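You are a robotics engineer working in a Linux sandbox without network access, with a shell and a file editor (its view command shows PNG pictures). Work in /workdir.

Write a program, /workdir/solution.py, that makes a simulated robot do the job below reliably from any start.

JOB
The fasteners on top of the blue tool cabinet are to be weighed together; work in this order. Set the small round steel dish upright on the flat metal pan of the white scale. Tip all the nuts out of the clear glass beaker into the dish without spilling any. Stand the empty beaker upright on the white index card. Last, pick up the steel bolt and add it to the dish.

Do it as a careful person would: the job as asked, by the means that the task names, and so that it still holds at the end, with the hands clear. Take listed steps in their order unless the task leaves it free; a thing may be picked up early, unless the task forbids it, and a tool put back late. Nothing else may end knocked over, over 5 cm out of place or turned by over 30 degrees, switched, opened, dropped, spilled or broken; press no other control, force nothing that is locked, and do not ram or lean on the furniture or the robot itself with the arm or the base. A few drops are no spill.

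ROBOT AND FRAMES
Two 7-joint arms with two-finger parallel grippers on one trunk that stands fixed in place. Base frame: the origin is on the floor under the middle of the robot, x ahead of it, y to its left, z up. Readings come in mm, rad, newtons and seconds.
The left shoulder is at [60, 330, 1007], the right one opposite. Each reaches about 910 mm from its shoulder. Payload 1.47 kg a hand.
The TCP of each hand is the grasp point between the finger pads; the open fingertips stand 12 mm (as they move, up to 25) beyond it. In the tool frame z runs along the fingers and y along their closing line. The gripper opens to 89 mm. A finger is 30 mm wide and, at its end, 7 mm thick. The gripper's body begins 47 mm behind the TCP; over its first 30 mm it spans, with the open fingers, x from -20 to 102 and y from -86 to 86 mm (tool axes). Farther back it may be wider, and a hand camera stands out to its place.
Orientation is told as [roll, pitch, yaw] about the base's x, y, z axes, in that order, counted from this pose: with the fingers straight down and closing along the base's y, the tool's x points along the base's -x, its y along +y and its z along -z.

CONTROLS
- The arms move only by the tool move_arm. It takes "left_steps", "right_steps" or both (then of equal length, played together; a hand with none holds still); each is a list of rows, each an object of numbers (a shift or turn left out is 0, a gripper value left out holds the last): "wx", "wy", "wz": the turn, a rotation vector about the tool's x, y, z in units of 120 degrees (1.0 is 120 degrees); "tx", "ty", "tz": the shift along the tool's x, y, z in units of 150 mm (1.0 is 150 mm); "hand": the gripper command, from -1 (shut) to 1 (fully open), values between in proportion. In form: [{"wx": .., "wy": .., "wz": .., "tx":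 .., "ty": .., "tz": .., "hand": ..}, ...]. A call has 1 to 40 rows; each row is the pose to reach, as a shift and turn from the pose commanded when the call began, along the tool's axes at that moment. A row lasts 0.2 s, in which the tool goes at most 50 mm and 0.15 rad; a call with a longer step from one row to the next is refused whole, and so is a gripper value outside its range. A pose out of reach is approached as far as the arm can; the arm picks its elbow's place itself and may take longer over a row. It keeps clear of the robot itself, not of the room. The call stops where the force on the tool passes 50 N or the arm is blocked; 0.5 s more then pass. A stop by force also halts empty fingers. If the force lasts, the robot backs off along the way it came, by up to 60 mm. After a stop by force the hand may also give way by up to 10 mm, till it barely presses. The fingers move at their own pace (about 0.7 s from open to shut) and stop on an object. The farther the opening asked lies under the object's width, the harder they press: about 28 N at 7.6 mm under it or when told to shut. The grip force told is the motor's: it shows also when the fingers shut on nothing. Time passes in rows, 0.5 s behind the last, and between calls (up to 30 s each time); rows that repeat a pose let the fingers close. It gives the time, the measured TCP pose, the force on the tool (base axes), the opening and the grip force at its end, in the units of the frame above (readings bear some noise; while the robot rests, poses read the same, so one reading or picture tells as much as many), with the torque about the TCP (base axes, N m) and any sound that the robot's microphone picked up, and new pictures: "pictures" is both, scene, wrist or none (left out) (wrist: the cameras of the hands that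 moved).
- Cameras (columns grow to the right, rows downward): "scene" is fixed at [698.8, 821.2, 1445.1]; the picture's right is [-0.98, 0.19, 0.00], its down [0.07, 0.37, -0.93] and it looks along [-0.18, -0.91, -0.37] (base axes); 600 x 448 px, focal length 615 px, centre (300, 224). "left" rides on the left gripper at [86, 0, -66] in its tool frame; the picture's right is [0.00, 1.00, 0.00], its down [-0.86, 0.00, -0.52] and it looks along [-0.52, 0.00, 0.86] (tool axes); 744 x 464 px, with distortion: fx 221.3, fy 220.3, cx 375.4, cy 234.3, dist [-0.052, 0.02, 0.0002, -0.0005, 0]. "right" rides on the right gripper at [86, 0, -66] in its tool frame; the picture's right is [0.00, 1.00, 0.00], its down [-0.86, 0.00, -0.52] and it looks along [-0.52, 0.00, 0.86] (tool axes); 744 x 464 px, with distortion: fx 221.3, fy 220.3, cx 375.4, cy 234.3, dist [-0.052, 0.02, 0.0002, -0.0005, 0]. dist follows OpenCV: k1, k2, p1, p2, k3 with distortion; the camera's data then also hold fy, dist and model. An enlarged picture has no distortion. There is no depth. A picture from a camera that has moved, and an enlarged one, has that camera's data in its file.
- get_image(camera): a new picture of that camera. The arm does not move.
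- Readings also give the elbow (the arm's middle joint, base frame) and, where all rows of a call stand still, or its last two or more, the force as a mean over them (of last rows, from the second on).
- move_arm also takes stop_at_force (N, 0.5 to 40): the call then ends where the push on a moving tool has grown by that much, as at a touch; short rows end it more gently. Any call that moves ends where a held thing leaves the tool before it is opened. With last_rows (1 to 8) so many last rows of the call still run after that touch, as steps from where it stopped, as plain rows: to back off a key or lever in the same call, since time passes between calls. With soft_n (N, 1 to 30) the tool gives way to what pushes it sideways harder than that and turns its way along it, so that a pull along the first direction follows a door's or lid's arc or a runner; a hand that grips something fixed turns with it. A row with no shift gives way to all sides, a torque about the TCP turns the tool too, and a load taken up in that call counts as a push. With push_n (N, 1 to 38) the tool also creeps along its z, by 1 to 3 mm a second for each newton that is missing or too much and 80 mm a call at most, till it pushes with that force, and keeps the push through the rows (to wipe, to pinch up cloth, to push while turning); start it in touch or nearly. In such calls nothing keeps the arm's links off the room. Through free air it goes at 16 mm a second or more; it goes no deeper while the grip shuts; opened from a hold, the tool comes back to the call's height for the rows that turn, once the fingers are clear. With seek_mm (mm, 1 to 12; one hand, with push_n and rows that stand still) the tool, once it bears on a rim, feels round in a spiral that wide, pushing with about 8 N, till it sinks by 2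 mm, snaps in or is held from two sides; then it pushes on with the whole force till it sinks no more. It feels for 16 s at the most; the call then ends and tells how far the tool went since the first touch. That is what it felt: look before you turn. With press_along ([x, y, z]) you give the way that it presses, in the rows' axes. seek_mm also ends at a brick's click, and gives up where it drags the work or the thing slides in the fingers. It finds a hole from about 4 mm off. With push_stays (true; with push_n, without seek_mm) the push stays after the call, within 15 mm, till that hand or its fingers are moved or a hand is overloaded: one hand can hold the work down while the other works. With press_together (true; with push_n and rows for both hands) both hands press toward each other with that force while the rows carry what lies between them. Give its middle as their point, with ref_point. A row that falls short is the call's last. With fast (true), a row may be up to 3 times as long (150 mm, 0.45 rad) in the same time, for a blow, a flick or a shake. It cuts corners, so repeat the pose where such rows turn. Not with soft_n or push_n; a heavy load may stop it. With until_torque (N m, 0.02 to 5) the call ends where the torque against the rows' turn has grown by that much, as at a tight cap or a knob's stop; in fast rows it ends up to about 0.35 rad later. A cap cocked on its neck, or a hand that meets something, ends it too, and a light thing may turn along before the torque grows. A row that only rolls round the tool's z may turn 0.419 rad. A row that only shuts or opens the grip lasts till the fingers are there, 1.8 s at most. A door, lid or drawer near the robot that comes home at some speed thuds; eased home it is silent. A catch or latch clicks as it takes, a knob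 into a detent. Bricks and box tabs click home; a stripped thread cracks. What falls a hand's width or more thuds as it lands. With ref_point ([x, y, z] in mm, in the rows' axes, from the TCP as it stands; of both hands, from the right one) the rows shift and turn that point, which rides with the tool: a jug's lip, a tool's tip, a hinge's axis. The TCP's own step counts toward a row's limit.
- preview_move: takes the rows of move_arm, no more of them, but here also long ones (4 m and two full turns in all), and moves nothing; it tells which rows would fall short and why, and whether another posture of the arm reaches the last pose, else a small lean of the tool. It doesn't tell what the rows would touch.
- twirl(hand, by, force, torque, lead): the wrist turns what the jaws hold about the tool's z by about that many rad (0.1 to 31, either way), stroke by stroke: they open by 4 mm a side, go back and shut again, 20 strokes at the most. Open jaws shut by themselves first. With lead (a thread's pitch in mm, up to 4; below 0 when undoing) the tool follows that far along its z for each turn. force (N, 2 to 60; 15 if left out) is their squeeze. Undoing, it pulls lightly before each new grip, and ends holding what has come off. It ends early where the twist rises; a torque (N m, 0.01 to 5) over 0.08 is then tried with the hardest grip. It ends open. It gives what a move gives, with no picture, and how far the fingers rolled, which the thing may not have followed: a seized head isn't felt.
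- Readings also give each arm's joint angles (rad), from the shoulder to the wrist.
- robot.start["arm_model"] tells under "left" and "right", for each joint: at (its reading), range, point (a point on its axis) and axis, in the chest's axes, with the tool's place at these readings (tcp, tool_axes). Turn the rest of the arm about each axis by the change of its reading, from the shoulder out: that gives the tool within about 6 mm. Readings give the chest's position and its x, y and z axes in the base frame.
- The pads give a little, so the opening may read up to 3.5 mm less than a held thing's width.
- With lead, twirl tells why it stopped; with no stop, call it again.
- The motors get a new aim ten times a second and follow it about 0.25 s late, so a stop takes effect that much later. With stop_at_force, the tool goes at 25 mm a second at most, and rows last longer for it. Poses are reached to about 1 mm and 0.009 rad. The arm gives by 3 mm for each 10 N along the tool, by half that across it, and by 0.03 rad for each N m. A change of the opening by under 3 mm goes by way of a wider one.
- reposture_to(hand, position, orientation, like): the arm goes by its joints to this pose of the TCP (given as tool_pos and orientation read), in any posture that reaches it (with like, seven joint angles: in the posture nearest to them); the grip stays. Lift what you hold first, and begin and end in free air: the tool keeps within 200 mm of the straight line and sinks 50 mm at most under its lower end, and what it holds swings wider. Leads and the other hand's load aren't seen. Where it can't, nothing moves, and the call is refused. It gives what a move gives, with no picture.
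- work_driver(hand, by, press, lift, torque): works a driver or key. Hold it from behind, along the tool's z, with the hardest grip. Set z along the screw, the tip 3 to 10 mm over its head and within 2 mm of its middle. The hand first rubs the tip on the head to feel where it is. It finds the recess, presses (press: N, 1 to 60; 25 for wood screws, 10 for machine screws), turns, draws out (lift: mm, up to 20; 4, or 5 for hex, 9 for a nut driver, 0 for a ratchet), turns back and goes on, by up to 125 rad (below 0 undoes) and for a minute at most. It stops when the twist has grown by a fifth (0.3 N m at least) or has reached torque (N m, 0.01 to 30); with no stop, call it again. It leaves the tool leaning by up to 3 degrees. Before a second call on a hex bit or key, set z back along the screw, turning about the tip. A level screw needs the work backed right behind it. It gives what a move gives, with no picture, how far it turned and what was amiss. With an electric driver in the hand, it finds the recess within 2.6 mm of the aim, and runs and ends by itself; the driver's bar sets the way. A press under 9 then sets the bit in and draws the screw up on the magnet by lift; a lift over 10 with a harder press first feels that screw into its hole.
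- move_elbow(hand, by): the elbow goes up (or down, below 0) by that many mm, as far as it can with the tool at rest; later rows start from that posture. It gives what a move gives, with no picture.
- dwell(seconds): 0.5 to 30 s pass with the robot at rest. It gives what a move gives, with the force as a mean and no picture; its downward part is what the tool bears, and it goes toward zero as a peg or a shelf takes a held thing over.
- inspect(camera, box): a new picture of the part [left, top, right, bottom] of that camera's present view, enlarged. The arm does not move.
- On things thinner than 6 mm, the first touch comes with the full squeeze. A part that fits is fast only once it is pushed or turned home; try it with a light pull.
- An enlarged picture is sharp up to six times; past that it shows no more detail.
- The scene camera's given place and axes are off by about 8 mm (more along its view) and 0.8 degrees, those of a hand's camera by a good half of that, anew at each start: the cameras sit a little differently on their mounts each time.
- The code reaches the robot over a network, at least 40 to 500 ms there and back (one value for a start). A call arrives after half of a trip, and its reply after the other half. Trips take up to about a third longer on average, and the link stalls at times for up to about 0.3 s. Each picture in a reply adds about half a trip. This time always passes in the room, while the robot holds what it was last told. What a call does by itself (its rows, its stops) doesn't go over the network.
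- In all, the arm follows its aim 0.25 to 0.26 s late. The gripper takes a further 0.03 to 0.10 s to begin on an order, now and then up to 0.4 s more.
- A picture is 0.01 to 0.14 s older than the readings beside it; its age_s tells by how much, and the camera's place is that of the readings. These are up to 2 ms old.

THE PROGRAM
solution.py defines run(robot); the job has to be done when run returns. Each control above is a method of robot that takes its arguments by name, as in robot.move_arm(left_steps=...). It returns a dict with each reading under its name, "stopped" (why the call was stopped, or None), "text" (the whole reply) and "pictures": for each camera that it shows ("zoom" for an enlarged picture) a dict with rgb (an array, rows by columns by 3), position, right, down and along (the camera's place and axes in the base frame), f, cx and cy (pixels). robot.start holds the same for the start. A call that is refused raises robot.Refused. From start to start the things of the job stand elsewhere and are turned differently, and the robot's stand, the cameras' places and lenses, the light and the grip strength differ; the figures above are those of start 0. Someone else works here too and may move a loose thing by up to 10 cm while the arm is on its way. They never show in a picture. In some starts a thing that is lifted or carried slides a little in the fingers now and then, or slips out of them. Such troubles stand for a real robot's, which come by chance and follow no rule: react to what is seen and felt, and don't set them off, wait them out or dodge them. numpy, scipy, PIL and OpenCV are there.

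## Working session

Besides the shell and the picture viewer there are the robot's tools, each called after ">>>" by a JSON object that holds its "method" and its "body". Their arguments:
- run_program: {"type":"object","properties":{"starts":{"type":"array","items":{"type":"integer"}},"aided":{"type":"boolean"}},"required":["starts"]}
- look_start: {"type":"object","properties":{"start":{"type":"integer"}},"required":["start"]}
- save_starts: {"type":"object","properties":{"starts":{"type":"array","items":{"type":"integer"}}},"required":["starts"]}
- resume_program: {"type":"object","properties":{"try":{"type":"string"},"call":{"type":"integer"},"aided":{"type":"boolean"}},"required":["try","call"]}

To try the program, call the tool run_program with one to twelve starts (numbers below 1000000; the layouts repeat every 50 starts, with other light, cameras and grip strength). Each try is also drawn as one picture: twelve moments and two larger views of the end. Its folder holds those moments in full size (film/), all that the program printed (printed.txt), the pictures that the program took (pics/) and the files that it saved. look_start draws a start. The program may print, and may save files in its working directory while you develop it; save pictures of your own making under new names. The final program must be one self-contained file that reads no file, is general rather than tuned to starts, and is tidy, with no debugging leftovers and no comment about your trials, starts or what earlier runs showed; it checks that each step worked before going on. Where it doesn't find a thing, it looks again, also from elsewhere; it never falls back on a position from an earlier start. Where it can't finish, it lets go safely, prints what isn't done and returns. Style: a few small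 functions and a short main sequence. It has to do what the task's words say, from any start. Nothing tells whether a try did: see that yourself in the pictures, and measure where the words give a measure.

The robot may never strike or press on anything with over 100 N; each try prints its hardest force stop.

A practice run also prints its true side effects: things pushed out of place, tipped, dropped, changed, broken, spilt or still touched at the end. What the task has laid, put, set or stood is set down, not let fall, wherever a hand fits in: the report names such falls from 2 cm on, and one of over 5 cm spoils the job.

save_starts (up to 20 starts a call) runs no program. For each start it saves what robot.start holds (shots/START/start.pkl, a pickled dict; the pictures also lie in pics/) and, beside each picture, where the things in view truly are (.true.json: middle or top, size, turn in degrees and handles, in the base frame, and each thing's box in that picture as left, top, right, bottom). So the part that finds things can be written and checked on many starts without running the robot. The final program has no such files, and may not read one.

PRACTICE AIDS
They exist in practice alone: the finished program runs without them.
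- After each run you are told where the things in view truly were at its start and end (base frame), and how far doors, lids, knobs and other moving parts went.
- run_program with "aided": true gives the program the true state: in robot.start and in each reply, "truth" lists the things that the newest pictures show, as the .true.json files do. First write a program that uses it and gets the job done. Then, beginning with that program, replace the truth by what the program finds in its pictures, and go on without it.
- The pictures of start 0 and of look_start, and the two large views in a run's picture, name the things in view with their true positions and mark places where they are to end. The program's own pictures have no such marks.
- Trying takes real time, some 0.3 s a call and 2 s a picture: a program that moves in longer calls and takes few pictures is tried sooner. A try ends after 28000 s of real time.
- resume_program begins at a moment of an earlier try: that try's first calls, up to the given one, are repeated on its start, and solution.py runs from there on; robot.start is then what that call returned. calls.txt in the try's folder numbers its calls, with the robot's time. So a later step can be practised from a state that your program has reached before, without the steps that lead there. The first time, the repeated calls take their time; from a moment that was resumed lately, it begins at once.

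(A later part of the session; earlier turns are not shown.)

```bash
cd /workdir && cat parts/a_geometry.py parts/b_plan.py
```

```text
"""Weigh the fasteners: dish onto the scale, nuts into the dish, beaker onto the card, bolt into the dish.

Lengths are in mm, angles in degrees (joints in rad), poses are 4x4 matrices in the base frame.
"""
from collections import namedtuple
from copy import copy
from functools import partial
from itertools import combinations

import cv2
import numpy as np
from scipy.optimize import least_squares
from scipy.spatial.transform import Rotation

HANDS = ("left", "right")
X, Y, Z = np.eye(3)
RANDOM = np.random.default_rng(0)

# Sizes of the things. MAT is the height of the cabinet's top; the other heights count from a thing's foot.
CABINET, CABINET_LIP, MAT = (458, 674), 12, 960
SCALE, PAN, PAN_HEIGHT, PAN_TO_SCALE = (295, 270), (229, 268), 70, 32
DISH_RADIUS, DISH_HEIGHT, DISH_FLOOR, DISH_FLARE = 73, 42, 14, 15
BEAKER_RADIUS, BEAKER_HEIGHT = 35.5, 95
CARD = (127, 76)
BOLT_LENGTH, BOLT_HEIGHT = 58, 17
OPEN = 89


# ---------------------------------------------------------------- geometry

def shift(x=0.0, y=0.0, z=0.0):
    """Translation; like turn, it takes arrays and then gives a stack of poses."""
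    offset = np.stack(np.broadcast_arrays(x, y, z), -1)
    pose = np.tile(np.eye(4), offset.shape[:-1] + (1, 1))
    pose[..., :3, 3] = offset
    return pose


def turn(axis, degrees):
    vector = np.radians(degrees)[..., None] * axis
    pose = np.tile(np.eye(4), vector.shape[:-1] + (1, 1))
    pose[..., :3, :3] = Rotation.from_rotvec(vector).as_matrix()
    return pose


def place_of(pose):
    return shift(*np.moveaxis(pose[..., :3, 3], -1, 0))


def carry(pose, points):
    return points @ np.swapaxes(pose[..., :3, :3], -1, -2) + pose[..., None, :3, 3]


def heading(vector):
    return np.degrees(np.arctan2(vector[..., 1], vector[..., 0]))


def gap(a, b):
    """Shift and rotation vector, in base axes, that lead from pose a to pose b."""
    spin = Rotation.from_matrix(b[..., :3, :3] @ np.swapaxes(a[..., :3, :3], -1, -2))
    return b[..., :3, 3] - a[..., :3, 3], spin.as_rotvec()


def between(a, b, count):
    """count evenly spaced poses after a, the last one being b."""
    move, spin = gap(a, b)
    poses = []
    for part in np.arange(1, count + 1) / count:
        pose = turn(spin, np.degrees(part)) @ a
        pose[..., :3, 3] = a[..., :3, 3] + part * move
        poses.append(pose)
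    return poses


def grid(xs, ys, zs):
    return np.stack(np.meshgrid(xs, ys, zs, indexing="ij"), -1).reshape(-1, 3).astype(float)


def box_distance(points, pose, size):
    """Signed distance to a box that stands on pose."""
    local = (points - pose[:3, 3]) @ pose[:3, :3] - Z * size[2] / 2
    outside = np.abs(local) - np.divide(size, 2)
    return np.linalg.norm(np.maximum(outside, 0), axis=-1) + np.minimum(outside.max(-1), 0)


def cylinder_distance(points, pose, radius, height):
    local = points - pose[:3, 3]
    side, top = np.hypot(local[..., 0], local[..., 1]) - radius, local[..., 2] - height
    return np.hypot(np.maximum(side, 0), np.maximum(top, 0)) + np.minimum(np.maximum(side, top), 0)


def hollow_depth(points, pose, radius, floor):
    """How far points lie within an upright vessel, from its wall and its floor."""
    local = points - pose[:3, 3]
    return np.minimum(radius - np.hypot(local[..., 0], local[..., 1]), local[..., 2] - floor)


def distance(a, b):
    return np.linalg.norm(gap(a, b)[0], axis=-1)


def raised(pose, height):
    """pose, moved straight up or down to that height."""
    return shift(z=height - pose[..., 2, 3]) @ pose


FINGERS_DOWN = turn(Y, 180)


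class Trouble(Exception):
    """A move or a look did not turn out as it should."""


class Refusal(Trouble):
    """The robot would not make a move."""


class Lost(Exception):
    """A thing is not to be seen from anywhere."""


# ---------------------------------------------------------------- planning

class Chain:
    """Kinematics of one arm, for many postures at once."""

    def __init__(self, start, hand):
        model = start["arm_model"][hand]
        self.zero, self.axes = np.array(model["at"]), np.array(model["axis"])
        self.low, self.high = np.array(model["range"]).T
        self.points = np.array(model["point"]) + start["chest position"]
        self.tool = shift(*np.add(model["tcp"], start["chest position"]))
        self.tool[:3, :3] = np.transpose(model["tool_axes"])
        self.shoulder = self.points[0]
        self.sense = np.sign(self.axes[0, 2])

    def forward(self, joints):
        pose, points, axes = np.tile(np.eye(4), (len(joints), 1, 1)), [], []
        for j in range(7):
            points.append(carry(pose, self.points[j:j + 1])[:, 0])
            axes.append(pose[:, :3, :3] @ self.axes[j])
            swing = turn(self.axes[j], np.degrees(joints[:, j] - self.zero[j]))
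            swing[:, :3, 3] = self.points[j] - swing[:, :3, :3] @ self.points[j]
            pose = pose @ swing
        return pose @ self.tool, np.stack(points, 1), np.stack(axes, 1)

    def follow(self, joints, goal, rounds=2):
        """The smallest joint motion towards goal; also the miss in mm and the joints' places."""
        for remaining in range(rounds, -1, -1):
            tool, points, axes = self.forward(joints)
            move, spin = gap(tool, goal)
            miss = np.hstack([move, 200 * spin])
            if not remaining:
                return joints, np.linalg.norm(miss, axis=1), points
            slope = np.concatenate([np.cross(axes, tool[:, None, :3, 3] - points), 200 * axes], 2)
            step = (slope @ np.linalg.solve(slope.swapaxes(1, 2) @ slope + 60 * np.eye(6), miss[..., None]))[..., 0]
            joints = joints + step / np.maximum(1, np.abs(step).max(1, keepdims=True) / 0.5)

    def bearing(self, pose):
        return heading(pose[..., :3, 3] - self.shoulder)

    def posture(self, goal, swivel):
        """An elbow-up posture for goal, with the elbow swung aside by about swivel."""
        wrist = (goal @ shift(z=-WRIST_BEHIND))[:, :3, 3]
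        joints = np.tile([0, -0.2, 0, 1.2, 0, 1.0, 0], (len(goal), 1))
        joints[:, 0] = self.sense * np.radians(heading(wrist - self.shoulder)) + np.radians(swivel)
        joints[:, 2] = -np.radians(swivel)
        tool = self.forward(joints)[0]
        joints[:, 6] = self.sense * (gap(tool, goal)[1] * tool[:, :3, 2]).sum(1)
        joints = self.follow(joints, goal, 9)[0]
        joints[:, ::2] = (joints[:, ::2] + np.pi) % (2 * np.pi) - np.pi
        return joints


WRIST_BEHIND, LINK_RADIUS, ARM_LENGTH = 247, 48, 649


def fingertip(width):
    """How far the fingertips stand beyond the TCP; the fingers swing on links 57 mm long."""
    return np.sqrt(57 ** 2 - ((width - 17) / 2) ** 2) - 31.7


def finger_points(width):
    sides = np.array([-1, 1])
    return grid((-15, 0, 15), sides * (width / 2 + 8), fingertip(width) - np.array([0, 14, 28]))


def hand_points(width):
    """Points on the outline of the knuckles, the gripper's body and what is mounted on it."""
    sides = np.array([-1, 1])
    return np.vstack([
        grid((-14, 14), sides * (width / 2 + 24), [fingertip(width) - 42]),
        grid((-10, 10), sides * (width / 2 + 42), (-50, -75)),
        grid((-24, 24), (-48, -16, 16, 48), [-47]),
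        grid((-36, 0, 36), (-57, 0, 57), (-85, -120, -150)),
        grid([-58], (-22, 22), (-78, -118)),
        grid((75, 104), (-14, 14), (-62, -95))])


def link_points(tool, joints):
    """Centres of balls that fill the arm from the elbow to the flange."""
    elbow, wrist = joints[:, 3], joints[:, 5]
    flange, knee = (tool @ shift(z=-175))[:, :3, 3], (tool @ shift(z=-WRIST_BEHIND))[:, :3, 3]
    forearm = [elbow + part * (wrist - elbow) for part in (0, 0.25, 0.5, 0.75, 1)]
    return np.stack(forearm + [(wrist + knee) / 2, knee, flange], 1)


def room_distance(points, world):
    """Distance to the mat, the wall behind, the box on that wall and what stands beside the cabinet."""
    x, y, z = np.moveaxis((points - world["cabinet"][:3, 3]) @ world["cabinet"][:3, :3], -1, 0)
    depth, width = np.divide(CABINET, 2)
    return np.minimum.reduce([
        z, depth + 10 - x,
        np.maximum.reduce([80 - x, 380 - z, np.abs(y) - 190]),
        np.maximum.reduce([width + 70 - np.abs(y), z - 130, -120 - x])])


def things_distance(points, world, ignore):
    local = (points - world["cabinet"][:3, 3]) @ world["cabinet"][:3, :3]
    to_lip = np.min(np.divide(CABINET, 2) - 9 - np.abs(local[..., :2]), -1)
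    distances = [np.maximum(to_lip, local[..., 2] - CABINET_LIP)]
    shapes = {
        "pan": lambda pose: box_distance(points, pose @ shift(PAN_TO_SCALE, 0, -PAN_HEIGHT), (*SCALE, PAN_HEIGHT)),
        "dish": lambda pose: np.maximum(cylinder_distance(points, pose, DISH_RADIUS + 2, DISH_HEIGHT),
                                        hollow_depth(points, pose, DISH_RADIUS - 8, DISH_FLOOR + 10)),
        "beaker": lambda pose: cylinder_distance(points, pose, BEAKER_RADIUS + 3, BEAKER_HEIGHT),
        "bolt": lambda pose: box_distance(points, pose, (BOLT_LENGTH, 20, BOLT_HEIGHT))}
    distances += [shape(world[name]) for name, shape in shapes.items() if name in world and name not in ignore]
    return np.minimum.reduce(distances)


def clearance(tool, joints, world, width, ignore):
    """The least distance of fingers, hand and arm from all but the ignored things."""
    hand, links = carry(tool, hand_points(width)), link_points(tool, joints)
    return np.minimum.reduce([
        things_distance(carry(tool, finger_points(width)), world, ignore).min(1) + 5,
        np.minimum(room_distance(hand, world), things_distance(hand, world, ignore)).min(1),
        np.minimum(room_distance(links, world), things_distance(links, world, ignore)).min(1) - LINK_RADIUS - 5])


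Leg = namedtuple("Leg", "goals width ignore cost", defaults=((), 0))


def judge(chain, joints, legs, world, came_from=None):
    """Cost and least margin of each candidate path; came_from is a posture that is left by the joints."""
    tool, margins, cost = chain.forward(joints)[0], [], sum(leg.cost for leg in legs)
    for part in np.linspace(0.15, 0.85, 5) if came_from is not None else ():
        passing, points, _ = chain.forward(came_from + part * (joints - came_from))
        margins.append([clearance(passing, points, world, OPEN, ()) - 25] + [np.full(len(joints), 99)] * 3)
    for goals, width, ignore, _ in legs:
        for goal in goals:
            goal = np.broadcast_to(goal, tool.shape)
            move, spin = gap(tool, goal)
            steps = np.median(np.maximum(np.linalg.norm(move, axis=1) / 60, np.linalg.norm(spin, axis=1) / 0.2))
            for tool in between(tool, goal, int(steps) + 1):
                before = joints
                joints, miss, points = chain.follow(joints, tool)
                cost = cost + np.abs(joints - before).sum(1)
                stretch = np.linalg.norm(points[:, 5] - chain.shoulder, axis=1)
                margins.append([
                    clearance(tool, points, world, width, ignore),
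                    np.minimum(joints - chain.low, chain.high - joints).min(1) * 60,
                    np.minimum(ARM_LENGTH - stretch, stretch - 210) / 2,
                    10 - miss])
    shortfall = np.maximum(np.array([[25], [25], [20], [9]]) - margins, 0) ** 2
    return cost + (shortfall.max(0) / 15 + shortfall.sum(0) / 60).sum(0), np.min(margins, (0, 1))


def search(price, bounds, seeds=(), count=480):
    """Evolve the parameters within bounds that price likes best: (cost, parameters), or None if none is safe."""
    low, high = np.array(bounds, float).T
    params = np.vstack([RANDOM.uniform(low, high, (count, len(low))), *seeds])
    for spread in (0.1, 0.06, 0.03, None):
        cost, margin = price(*params.T)
        safe = margin > 4
        order = np.argsort(cost + 1000 * ~safe)
        if spread is None:
            return (cost[order[0]], params[order[0]]) if safe[order[0]] else None
        best = params[order[:12]]
        noise = RANDOM.normal(0, spread, (count // 24, *best.shape)) * (high - low)
        params = np.vstack([best, *np.clip(best + noise, low, high)])
```

```bash
cd /workdir && cat parts/c_paths.py parts/e_arm.py
```

```text
# ---------------------------------------------------------------- grasps and routes
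# A grasp gives the tool's pose in the thing's own frame (the "hold"). A route gives the legs
# along which a held thing goes on. The last arguments of both are left to the search.

# The hand comes down at the shift aside from the hold, and edges in up to the shift onward if there is room.
Grasp = namedtuple("Grasp", "hold cost aside onward", defaults=(0, shift([0]), shift([0])))

BACK_OFF = shift(z=-90)
CARRY_HEIGHT, FREE_HEIGHT = MAT + 130, MAT + 220
WIDE_PINCH = BOLT_LENGTH + 20
# The beaker's tilt at each stage of the pour, and how far its lip is beyond the dish's middle and over its rim.
# The nuts leave from below the rim, so that they cannot jump or roll over it.
POUR_STAGES = {0: (-25, 150), 25: (-25, 108), 45: (-25, 82), 75: (-25, 40), 90: (10, 14), 103: (10, -5), 118: (5, -5)}


def dish_grasp(facing, around, slant, side):
    """Pinch the flared wall, one finger inside and just over the floor."""
    wall = turn(Z, facing + 180 + around) @ shift(DISH_RADIUS - 1, 0, DISH_HEIGHT) @ turn(Y, DISH_FLARE)
    lean = turn(Z, np.copysign(90, side)) @ turn(Y, slant) @ FINGERS_DOWN
    depth = -carry(lean, finger_points(0))[..., 2].min(-1)
    return Grasp(wall @ shift(z=depth - (DISH_HEIGHT - DISH_FLOOR - 3)) @ lean, np.maximum(slant - 20, 0) * 0.3)


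def beaker_grasp(facing, around, slope):
    """Clasp the upper half from the side, the hand sloping down with its camera on top."""
    return Grasp(turn(Z, facing + around) @ shift(-5, 0, BEAKER_HEIGHT - 33) @ turn(Y, 90 + slope) @ turn(Z, 180))


def low_pinch(yaw, lean, slant, offset, width):
    """The fingers, open to width, have their tips just over the ground; offset counts along their end."""
    hold = turn(Z, yaw) @ turn(X, lean) @ turn(Y, slant) @ FINGERS_DOWN @ shift(offset, 0, -fingertip(width))
    lowest = carry(hold, finger_points(width))[..., 2].min(-1)
    return Grasp(shift(z=1 - lowest) @ hold, (slant / 10) ** 2 + (offset / 4) ** 2 + (lowest / 2.5) ** 4)


def shank_grasp(_, side, slant, lean, offset):
    return low_pinch(180.0 * (side > 0), lean, slant, offset, 20)


def ends_grasp(_, side, slant, skew, short):
    """Pinch the bolt by its ends, for where it lies along a wall and no finger fits in between.

    Both ends should be well on the pads, whether the wall stops the hand short of its aim or not.
    Where the thin end is missed all the same, the fingers close on the head.
    """
    yaw = np.copysign(90, side) + skew
    aim = low_pinch(yaw, 0, slant, slant / 3, WIDE_PINCH).hold
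    aside, ends = place_of(turn(Z, yaw) @ shift(short)), grid(np.multiply((-0.5, 0.5), BOLT_LENGTH), [0], [5])
    across, _, along = np.hstack([carry(np.linalg.inv(hold), ends) for hold in (aim, aside @ aim)]).T
    beyond = np.maximum(along.max(0) + 3 - fingertip(WIDE_PINCH), 0)
    return Grasp(aside @ aim, 40 + (np.abs(across).max(0) / 3) ** 2 + 2 * beyond ** 2, aside, np.linalg.inv(aside))


def raking_stroke(facing, way, side, skew, slant, offset, length):
    """The last resort for a bolt that cannot be grasped: the shut fingers come down behind it and draw it nearer."""
    line, blade = turn(Z, facing + way), low_pinch(np.copysign(90, side) + skew, 0, slant, slant / 3, 0).hold
    cost = 320 + (way / 10) ** 2 + (skew / 10) ** 2 + (offset / 2) ** 2 - length / 4
    return Grasp(line @ shift(48 - length, offset) @ blade, cost, place_of(line @ shift(length)))


def carried(tool, hold):
    """The tool's pose straight above, with the held thing at the height at which it is carried."""
    return raised(tool @ np.linalg.inv(hold), CARRY_HEIGHT) @ hold


def upright(spot, hold, aim):
    """The tool's pose with the held thing upright on spot and the closing line across the heading aim."""
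    return place_of(spot) @ turn(Z, aim + 90 - heading(hold[..., :3, 1])) @ hold


def route_to_pan(chain, world, hold, opening, aim, short):
    spot = place_of(world["pan"]) @ turn(Z, chain.bearing(world["pan"])) @ shift(-short)
    final = upright(spot, hold, chain.bearing(spot) + aim)
    return [Leg([carried(final, hold), final, final @ BACK_OFF], opening, ["dish"], short * 0.3)]


def pour_pose(dish, hold, tilt, aim, twist):
    """The tool's pose with the beaker's lip low over the dish.

    aim is the heading of the fingers; twist is the angle between them and the way the beaker tips.
    """
    beyond, over = POUR_STAGES[tilt]
    beaker = shift(beyond, 0, DISH_HEIGHT + over) @ turn(Y, tilt) @ shift(-BEAKER_RADIUS, 0, -BEAKER_HEIGHT)
    tool = beaker @ turn(Z, twist - heading(hold[..., :3, 2])) @ hold
    return dish @ turn(Z, aim - heading(tool[..., :3, 2])) @ tool


def route_to_pour(chain, world, hold, _, side, first_twist, last_twist, aim):
    parts = np.interp(list(POUR_STAGES), (90, max(POUR_STAGES)), (0, 1))
    twists = [np.copysign(first_twist + part * (last_twist - first_twist), side) for part in parts]
    poses = [pour_pose(world["dish"], hold, tilt, chain.bearing(world["dish"]) + aim, twist)
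             for tilt, twist in zip(POUR_STAGES, twists)]
    return [Leg(poses + poses[-2::-1], 2 * BEAKER_RADIUS + 4, ["beaker"])]


def route_to_card(chain, world, hold, opening, aim):
    """By way of a place short of the card, from where the camera sees all of it."""
    aim = aim + chain.bearing(world["card"])
    final = upright(world["card"], hold, aim + 180)
    short = upright(place_of(world["card"]) @ turn(Z, aim) @ shift(-120), hold, aim + 180)
    return [Leg([carried(short, hold), carried(final, hold), final, final @ BACK_OFF], opening, ["beaker"])]


def route_into_dish(chain, world, hold, opening, aim, tip):
    floor = world["dish"] @ shift(z=DISH_FLOOR + 25 * np.sin(np.radians(tip)))
    final = floor @ turn(Z, chain.bearing(floor)) @ turn(Y, -tip) @ upright(np.eye(4), hold, aim)
    over = shift(z=65) @ final
    return [Leg([over], opening, ["bolt"], (tip / 7) ** 2), Leg([final, over], opening, ["bolt", "dish", "pan"])]


def staging(chain, hover):
    """A pose in free air, between the shoulder and hover, where the arm can change its posture."""
    out = (hover[..., :3, 3] - chain.shoulder)[..., :2]
    pull = out * np.minimum(520 / np.linalg.norm(out, axis=-1, keepdims=True) - 1, 0)
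    return shift(*np.moveaxis(pull, -1, 0)) @ raised(hover, FREE_HEIGHT)


def view_pose(target, aim, slope, roll, away):
    """The fingers point at target, so that the hand's camera sees it just beyond them."""
    return place_of(target) @ turn(Z, aim) @ turn(Y, 90 + slope) @ turn(Z, 180 + roll) @ shift(z=-away)


Choice = namedtuple("Choice", "make bounds")
TO_PAN = Choice(route_to_pan, ((-180, 180), (0, 25)))
TO_POUR = Choice(route_to_pour, ((-1, 1), (25, 80), (25, 80), (-70, 70)))
TO_CARD = Choice(route_to_card, ((-110, 110),))
INTO_DISH = Choice(route_into_dish, ((-180, 180), (0, 35)))

# The ways to take the things: how far the fingers open for it, and between which widths they close on it.
Handling = namedtuple("Handling", "name opening held grasp")
RAKING = Handling("bolt", 0, None,
                  Choice(raking_stroke, ((-110, 110), (-1, 1), (-45, 45), (-35, 45), (-20, 20), (70, 160))))
HANDLINGS = [
    Handling("dish", 34, (1.5, 14), Choice(dish_grasp, ((-120, 120), (0, 50), (-1, 1)))),
    Handling("beaker", OPEN, (62, 80), Choice(beaker_grasp, ((-110, 110), (20, 30)))),
    Handling("bolt", 28, (6, 22), Choice(shank_grasp, ((-1, 1), (-35, 45), (-12, 12), (-9, 9)))),
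    Handling("bolt", WIDE_PINCH, (4, 66), Choice(ends_grasp, ((-1, 1), (-35, 45), (-30, 30), (-20, 24)))),
    RAKING]

Plan = namedtuple("Plan", "cost handling posture hold entry aim variants")


def repetition(grasps, tried):
    """A cost for being like the tried grasps, so that one that has failed is not made over and over."""
    gaps = [gap(grasps, earlier) for earlier in tried]
    return sum(20 * np.exp(-(np.hstack([move / 30, spin / 0.4]) ** 2).sum(1)) for move, spin in gaps)


def plan_pick(chain, joints, world, handling, routes, tried):
    """The best way to take a thing such that the routes can follow, or None."""
    name, opening, thing = handling.name, handling.opening, world[handling.name]
    routes = () if handling is RAKING else routes
    choices, facing = [handling.grasp, *routes], chain.bearing(thing) - heading(thing[:3, 0])

    def path(swivel, *params):
        variants = dict(zip(choices, np.split(params, np.cumsum([len(choice.bounds) for choice in choices]))))
        hold, cost, aside, onward = handling.grasp.make(facing, *variants[handling.grasp])
        entry = thing @ aside @ hold
        stage = staging(chain, entry @ BACK_OFF)
        legs = [Leg([stage, entry @ BACK_OFF], opening, (), cost + repetition(thing @ hold, tried)),
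                Leg([entry, thing @ hold, carried(thing @ hold, hold)], opening, [name])]
        for route in routes:
            legs += route.make(chain, world, hold, opening, *variants[route])
        return chain.posture(stage, swivel), legs, np.vstack([hold, aside @ hold, onward @ hold]), variants

    bounds = [(-50, 50)] + [bound for choice in choices for bound in choice.bounds]
    found = search(lambda *params: judge(chain, *path(*params)[:2], world, joints), bounds)
    if found:
        posture, _, poses, variants = path(*found[1][:, None])
        return Plan(found[0], handling, posture, *poses, {route: variants[route][:, 0] for route in routes})


def plan_view(chain, joints, world, target, wish):
    """A reachable posture for a look at target, as near as may be to the wished (aim, slope, roll, away)."""
    def path(swivel, aim, slope, roll, away):
        pose = view_pose(target, chain.bearing(target) + aim, slope, roll, away)
        off = np.array([aim, 2 * slope, roll, away / 3]).T - np.multiply(wish, (1, 2, 1, 1 / 3))
        return chain.posture(pose, swivel), [Leg([pose], OPEN, (), (off ** 2).sum(1) / 20 + np.abs(swivel) / 10)]

    bounds = [(-40, 40), (-70, 70), (30, 85), (-90, 90), (200, 450)]
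    found = search(lambda *params: judge(chain, *path(*params), world, joints), bounds, [(0, *wish)], 120)
    return path(*found[1][:, None])[0] if found else None



# ---------------------------------------------------------------- the arms

PARKED = np.array([[-0.75, -0.85, 0, 2.1, 0, 1.6, 0]])
ROW_TIME, TOUCH, SHUT = 0.2, 3, 1.5


class Arm:
    """One arm with its camera. load names the held thing, trail lists the poses through which that has come."""

    def __init__(self, robot, hand, readings):
        self.robot, self.hand, self.readings = robot, hand, readings
        self.chain, self.correction = Chain(robot.start, hand), np.eye(4)
        self.load = self.handling = self.hold = self.variants = self.trail = None

    @property
    def pose(self):
        pose = shift(*self.readings[self.hand + "_tool_pos"])
        pose[:3, :3] = Rotation.from_euler("xyz", self.readings[self.hand + "_orientation"]).as_matrix()
        return pose @ FINGERS_DOWN

    @property
    def joints(self):
        return np.array([self.readings[self.hand + "_joint angles"]])

    @property
    def width(self):
        return self.readings[self.hand + "_gripper_width"]

    def call(self, control, **arguments):
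        """Run a control and check the load; tells whether the move ended at the touch that was asked for."""
        try:
            reply = control(**arguments)
        except self.robot.Refused as refusal:
            raise Refusal(refusal) from None
        self.readings.update(reply)
        stopped = reply["stopped"] or ""
        if self.load and self.width < SHUT:
            lost, self.load = self.load, None
            raise Trouble(f"the {lost} is not between the fingers")
        if stopped and "as much as was asked" not in stopped:
            raise Trouble(stopped)
        return bool(stopped)

    def move(self, *goals, speed=100, spin=30, width=None, feel=False):
        """Go through goals at speed mm/s and spin deg/s; with feel, end at a touch and tell whether there was one."""
        poses = [self.pose]
        for goal in goals:
            way, angle = np.linalg.norm(gap(poses[-1], goal), axis=1)
            poses += between(poses[-1], goal, int(max(way / speed, np.degrees(angle) / spin) / ROW_TIME) + 1)
        grip = {} if width is None else {"hand": 2 * width / OPEN - 1}
        guard = {"stop_at_force": TOUCH} if feel else {}
        for row in range(1, len(poses), 40):
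            steps = np.linalg.inv(poses[row - 1]) @ np.array(poses[row:row + 40])
            values = np.hstack([steps[:, :3, 3] / 150, Rotation.from_matrix(steps[:, :3, :3]).as_rotvec(True) / 120])
            rows = [dict(zip(("tx", "ty", "tz", "wx", "wy", "wz"), step), **grip) for step in values.tolist()]
            if self.call(self.robot.move_arm, **{self.hand + "_steps": rows}, **guard):
                return True
        way, angle = np.linalg.norm(gap(self.pose, poses[-1]), axis=1)
        if way > 9 or angle > 0.06:
            raise Trouble(f"the {self.hand} hand fell short of its goal")
        return False

    def grip(self, width, load=None):
        self.load = load
        self.call(self.robot.move_arm, **{self.hand + "_steps": [{"hand": 2 * width / OPEN - 1}]})

    def rise(self):
        """Bring the hand straight up from among the things, then back into free air."""
        if self.pose[2, 3] < FREE_HEIGHT - 20:
            above = raised(self.pose, max(self.pose[2, 3], FREE_HEIGHT - 50))
            self.move(above, staging(self.chain, above), speed=150)

    def take_posture(self, joints, halvings=2):
        """Go by the joints; where that is refused, try it in shorter stretches."""
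        if np.abs(joints - self.joints).max() < 0.1:
            return
        pose = self.chain.forward(joints)[0][0]
        angles = Rotation.from_matrix((pose @ FINGERS_DOWN)[:3, :3]).as_euler("xyz")
        try:
            self.call(self.robot.reposture_to, hand=self.hand, position=pose[:3, 3].tolist(),
                      orientation=angles.tolist(), like=joints[0].tolist())
        except Refusal:
            if not halvings:
                raise
            for goal in ((self.joints + joints) / 2, joints):
                self.take_posture(goal, halvings - 1)

    def look(self):
        """The camera's whole view, taken as an enlargement since that has no distortion."""
        rows, columns = self.robot.start["pictures"][self.hand]["rgb"].shape[:2]
        data = self.robot.inspect(camera=self.hand, box=[0, 0, columns, rows])["pictures"]["zoom"]
        return Picture(data, self.correction, [carry(self.pose, hull) for hull in gripper_hulls(self.width)])

    def review_hold(self):
        """Look how the load has shifted in the fingers; gives the picture."""
        picture = self.look()
        hold = see_hold(picture, self.load, self.pose, self.hold)
        if hold is None:
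            raise Trouble(f"the {self.load} does not sit in the fingers as it should")
        self.hold = hold
        return picture

    def route(self, world, choice):
        """The poses of a planned route, for the things' present places and the present hold."""
        legs = choice.make(self.chain, world, self.hold, self.handling.opening, *self.variants[choice])
        if judge(self.chain, self.joints, legs, world)[1][0] < 0:
            raise Trouble(f"no clear way on with the {self.load} in hand")
        return [goal for leg in legs for goal in leg.goals]

    def carry_along(self, world, choice):
        """Take the load to the beginning of a route."""
        goal = self.route(world, choice)[0]
        self.move(goal)
        self.trail.append(goal @ np.linalg.inv(self.hold))
```

```bash
cd /workdir && cat parts/f_job.py
```

```text
# ---------------------------------------------------------------- keeping track

THINGS, ROUNDS = ("pan", "dish", "beaker", "card", "bolt"), 15
CHECK_REACH = {"dish": 130, "beaker": 130, "card": 130, "bolt": 30}
SURVEY_VIEWS = [(-30, 60, -45, 330), (0, 45, 0, 330), (30, 60, 45, 370), (0, 75, 0, 260)]


class Cell:
    """The robot's arms and what is known of the things: world maps a name to the pose of its foot."""

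    def __init__(self, robot):
        readings = dict(robot.start)
        self.arms = [Arm(robot, hand, readings) for hand in HANDS]
        self.world, self.tried = {}, []
        self.calibrated = self.poured = self.spilt = self.bolt_added = False

    def holder(self, name):
        return next((arm for arm in self.arms if arm.load == name), None)

    def rests(self, name, base, within):
        """Whether the thing has been seen on base, no farther than within from its middle."""
        known = name in self.world and base in self.world and not self.holder(name)
        return known and distance(self.world[name], self.world[base]) < within

    def bring(self, arm, posture):
        """Park the other arm, then give this one the posture."""
        for each in sorted(self.arms, key=lambda each: each is arm):
            each.rise()
            each.take_posture(posture if each is arm else PARKED)

    def check(self, name, picture):
        """Find a thing round its last known place; tells how far from there it is."""
        before = self.world[name]
        if not find(name, [picture], self.world, before, CHECK_REACH[name]):
            raise Trouble(f"the {name} is not to be seen where it should be")
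        return distance(before, self.world[name])


def find_cabinet(cell):
    """Look from where the hands are, or else from farther back; gives the pictures."""
    pictures = []
    for again in range(3):
        for arm in cell.arms:
            if again:
                arm.move(shift(-25, 0, 15) @ arm.pose @ turn(Y, 12))
            pictures.append(arm.look())
        if find("cabinet", pictures, cell.world, shift(400, 0, MAT), 500):
            return pictures
    raise Lost("the cabinet was not found")


def views(cell, target):
    """Pictures of target by both hands, from several sides."""
    for arm in cell.arms:
        for wish in SURVEY_VIEWS:
            posture = plan_view(arm.chain, arm.joints, cell.world, target, wish)
            if posture is not None:
                cell.bring(arm, posture)
                yield arm.look()


def sighted(cell, name, pictures):
    """Whether the pictures account for the thing; a bolt that is not on the mat may be in the dish."""
    if name == "bolt" and cell.bolt_added or find(name, pictures, cell.world, cell.world["cabinet"], 330):
        return True
    if name == "bolt" and cell.poured:
        cell.bolt_added = shows_bolt(pictures, cell.world["dish"])
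    return name == "bolt" and cell.bolt_added


def survey(cell):
    """Find the things on the cabinet, adding views from elsewhere while one is missing; gives that one, if any."""
    world = cell.world
    pictures = [] if "cabinet" in world else find_cabinet(cell)
    for side in (0, 150, -150):
        pictures += views(cell, world["cabinet"] @ shift(-40, side))
        if not cell.calibrated:
            calibrate(pictures, [arm.correction for arm in cell.arms])
            cell.calibrated = find("cabinet", pictures, world, world["cabinet"], 30)
        missing = next((name for name in THINGS if not sighted(cell, name, pictures)), None)
        if not missing:
            cell.spilt = cell.poured and shows_stray_nut(pictures, world)
            return None
    world.pop(missing, None)
    return missing


# ---------------------------------------------------------------- picking up and setting down

def approach(cell, arm, plan):
    """Close in on the thing stage by stage, looking each time that it is still in its place."""
    name, entry = plan.handling.name, plan.entry
    arm.move(cell.world[name] @ entry @ BACK_OFF, speed=150, width=arm.handling.opening)
    for away, allowed in ((55, 15), (28, 12), (8, 10)):
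        if cell.check(name, arm.look()) > allowed:
            raise Trouble(f"the {name} is no longer where it was")
        if arm.move(cell.world[name] @ entry @ shift(z=-away), speed=25, feel=True):
            raise Trouble(f"the fingers met something on their way to the {name}")
    if name == "bolt":
        return feel_for_bolt(arm, cell.world[name] @ entry, cell.world[name] @ plan.aim)
    arm.move(cell.world[name] @ arm.hold, speed=15, feel=True)
    if cell.check(name, arm.look()) > 12:
        raise Trouble(f"the {name} is not between the open fingers")


def feel_for_bolt(arm, entry, aim):
    """Touch the ground, edge in as far as there is room, and draw back by as much as the closing fingers reach out."""
    arm.move(shift(z=-10) @ entry, speed=10, feel=True)
    ground, reach_out = arm.pose[2, 3], max(fingertip(BOLT_LENGTH) - fingertip(arm.handling.opening), 1)
    if distance(entry, aim) > 1:
        arm.move(shift(z=2.5) @ arm.pose)
        arm.move(raised(aim, ground + 2.5), speed=15, feel=True)
    arm.move(raised(arm.pose, ground) @ shift(z=-reach_out))


def pick_up(cell, name, *routes):
    """Take the thing with the hand that is best placed for it and for the routes; gives that arm."""
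    for arm in cell.arms:
        arm.rise()
    plans = [(plan, arm) for arm in cell.arms for handling in HANDLINGS if handling.name == name
             if (plan := plan_pick(arm.chain, arm.joints, cell.world, handling, routes, cell.tried))]
    if not plans:
        raise Trouble(f"no hand has a clear way to the {name}")
    plan, arm = min(plans, key=lambda option: option[0].cost)
    arm.handling, arm.hold, arm.variants = plan.handling, plan.hold, plan.variants
    cell.tried.append(cell.world[name] @ plan.hold)
    cell.bring(arm, plan.posture)
    approach(cell, arm, plan)
    if plan.handling is RAKING:
        raise Trouble(f"the {name} had to be raked out first")
    arm.trail = [raised(arm.pose @ np.linalg.inv(arm.hold), CARRY_HEIGHT)]
    arm.grip(0, name)
    if not plan.handling.held[0] < arm.width < plan.handling.held[1]:
        arm.grip(plan.handling.opening)
        raise Trouble(f"the fingers have not closed on the {name} as they should")
    arm.move(arm.trail[0] @ arm.hold, speed=70)
    return arm


def set_down(cell, arm, over, final, out):
    """Lower the load until it bears on something, let go, and draw the hand back."""
    name = arm.load
    arm.move(over, speed=60)
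    if not any(arm.move(shift(z=z) @ final, speed=speed, feel=True) for z, speed in ((25, 25), (-40, 12))):
        raise Trouble(f"the {name} met no support")
    cell.world[name] = place_of(final @ np.linalg.inv(arm.hold))
    arm.grip(arm.handling.opening)
    arm.move(out, speed=75)


def free_hands(cell):
    """Put what is held back where it was taken from, and bring both hands into free air."""
    for arm in cell.arms:
        if arm.load:
            arm.grip(0, arm.load)
            arm.move(raised(arm.pose, max(arm.pose[2, 3], (arm.trail[-1] @ arm.hold)[2, 3])))
            while arm.trail[1:]:
                arm.move(arm.trail[-1] @ arm.hold)
                arm.trail.pop()
            final = raised(arm.trail[0], cell.world[arm.load][2, 3]) @ arm.hold
            set_down(cell, arm, arm.trail[0] @ arm.hold, final, shift(z=60) @ final)
        arm.rise()


# ---------------------------------------------------------------- the job

def set_dish_on_scale(cell):
    arm = pick_up(cell, "dish", TO_PAN)
    arm.review_hold()
    arm.carry_along(cell.world, TO_PAN)
    arm.review_hold()
    set_down(cell, arm, *arm.route(cell.world, TO_PAN))
    cell.check("dish", arm.look())


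def review_beaker(arm):
    """Make sure that the beaker is still held well below its rim; gives the picture."""
    picture = arm.review_hold()
    if arm.hold[2, 3] > BEAKER_HEIGHT - 15:
        raise Trouble("the beaker has slid too far down in the fingers")
    return picture


def pour_nuts(cell):
    arm = pick_up(cell, "beaker", TO_POUR, TO_CARD)
    review_beaker(arm)
    arm.carry_along(cell.world, TO_POUR)
    review_beaker(arm)
    for stages in (slice(1, 3), slice(3, 4)):
        arm.move(*arm.route(cell.world, TO_POUR)[stages])
        moved = cell.check("dish", review_beaker(arm))
    if moved > 10 or set_dish_on_scale in steps_left(cell):
        raise Trouble("the dish is no longer where it was")
    poses = arm.route(cell.world, TO_POUR)
    for pose, spin in zip(poses[3:7], (30, 15, 4, 10)):
        arm.move(pose, spin=spin)
    nut_seen = True
    for way_back in (poses[7:-2], poses[-2:-1]):
        arm.move(*way_back)
        nut_seen &= shows_nut(arm.review_hold(), arm.pose @ np.linalg.inv(arm.hold))
    arm.move(arm.route(cell.world, TO_POUR)[-1])
    cell.poured = not nut_seen


def stand_beaker_on_card(cell):
    arm = cell.holder("beaker") or pick_up(cell, "beaker", TO_CARD)
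    arm.review_hold()
    arm.carry_along(cell.world, TO_CARD)
    cell.check("card", arm.review_hold())
    set_down(cell, arm, *arm.route(cell.world, TO_CARD)[1:])
    picture = arm.look()
    cell.check("beaker", picture)
    cell.check("card", picture)


def add_bolt(cell):
    arm = pick_up(cell, "bolt", INTO_DISH)
    arm.carry_along(cell.world, INTO_DISH)
    cell.check("dish", arm.look())
    set_down(cell, arm, *arm.route(cell.world, INTO_DISH))
    cell.bolt_added = shows_bolt([arm.look()], cell.world["dish"])


# What must have been found for each step. A thing needed only later may yet come out from behind another.
NEEDS = {set_dish_on_scale: THINGS[:3], pour_nuts: THINGS[:4], stand_beaker_on_card: THINGS[:4], add_bolt: THINGS}


def steps_left(cell):
    done = {set_dish_on_scale: cell.rests("dish", "pan", 45),
            pour_nuts: cell.poured,
            stand_beaker_on_card: cell.rests("beaker", "card", 15),
            add_bolt: cell.bolt_added}
    return [step for step in done if not done[step]]


def work_round(cell):
    """Look everything over and take the steps that are left; tells whether there were none."""
    free_hands(cell)
    missing = survey(cell)
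    steps = steps_left(cell)
    for step in steps:
        if missing in NEEDS[step]:
            raise (Lost if step is steps[0] else Trouble)(f"the {missing} was not found")
        step(cell)
        if step in steps_left(cell):
            raise Trouble(f"{step.__name__} has not had its effect")
    return not steps


def withdraw(cell):
    """Let go of what is still held and park both arms."""
    for _ in range(3):
        try:
            free_hands(cell)
            return cell.bring(None, PARKED)
        except Trouble as trouble:
            print("The hands are not cleared away yet:", trouble)


def run(robot):
    cell = Cell(robot)
    for _ in range(ROUNDS):
        try:
            if work_round(cell):
                break
        except Trouble as trouble:
            print("Looking again:", trouble)
        except Lost as lost:
            print("Giving up:", lost)
            break
    withdraw(cell)
    for step in steps_left(cell):
        print("Not done:", step.__name__.replace("_", " "))
    if cell.spilt:
        print("Not done as asked: a nut lies spilt beside the dish")
```

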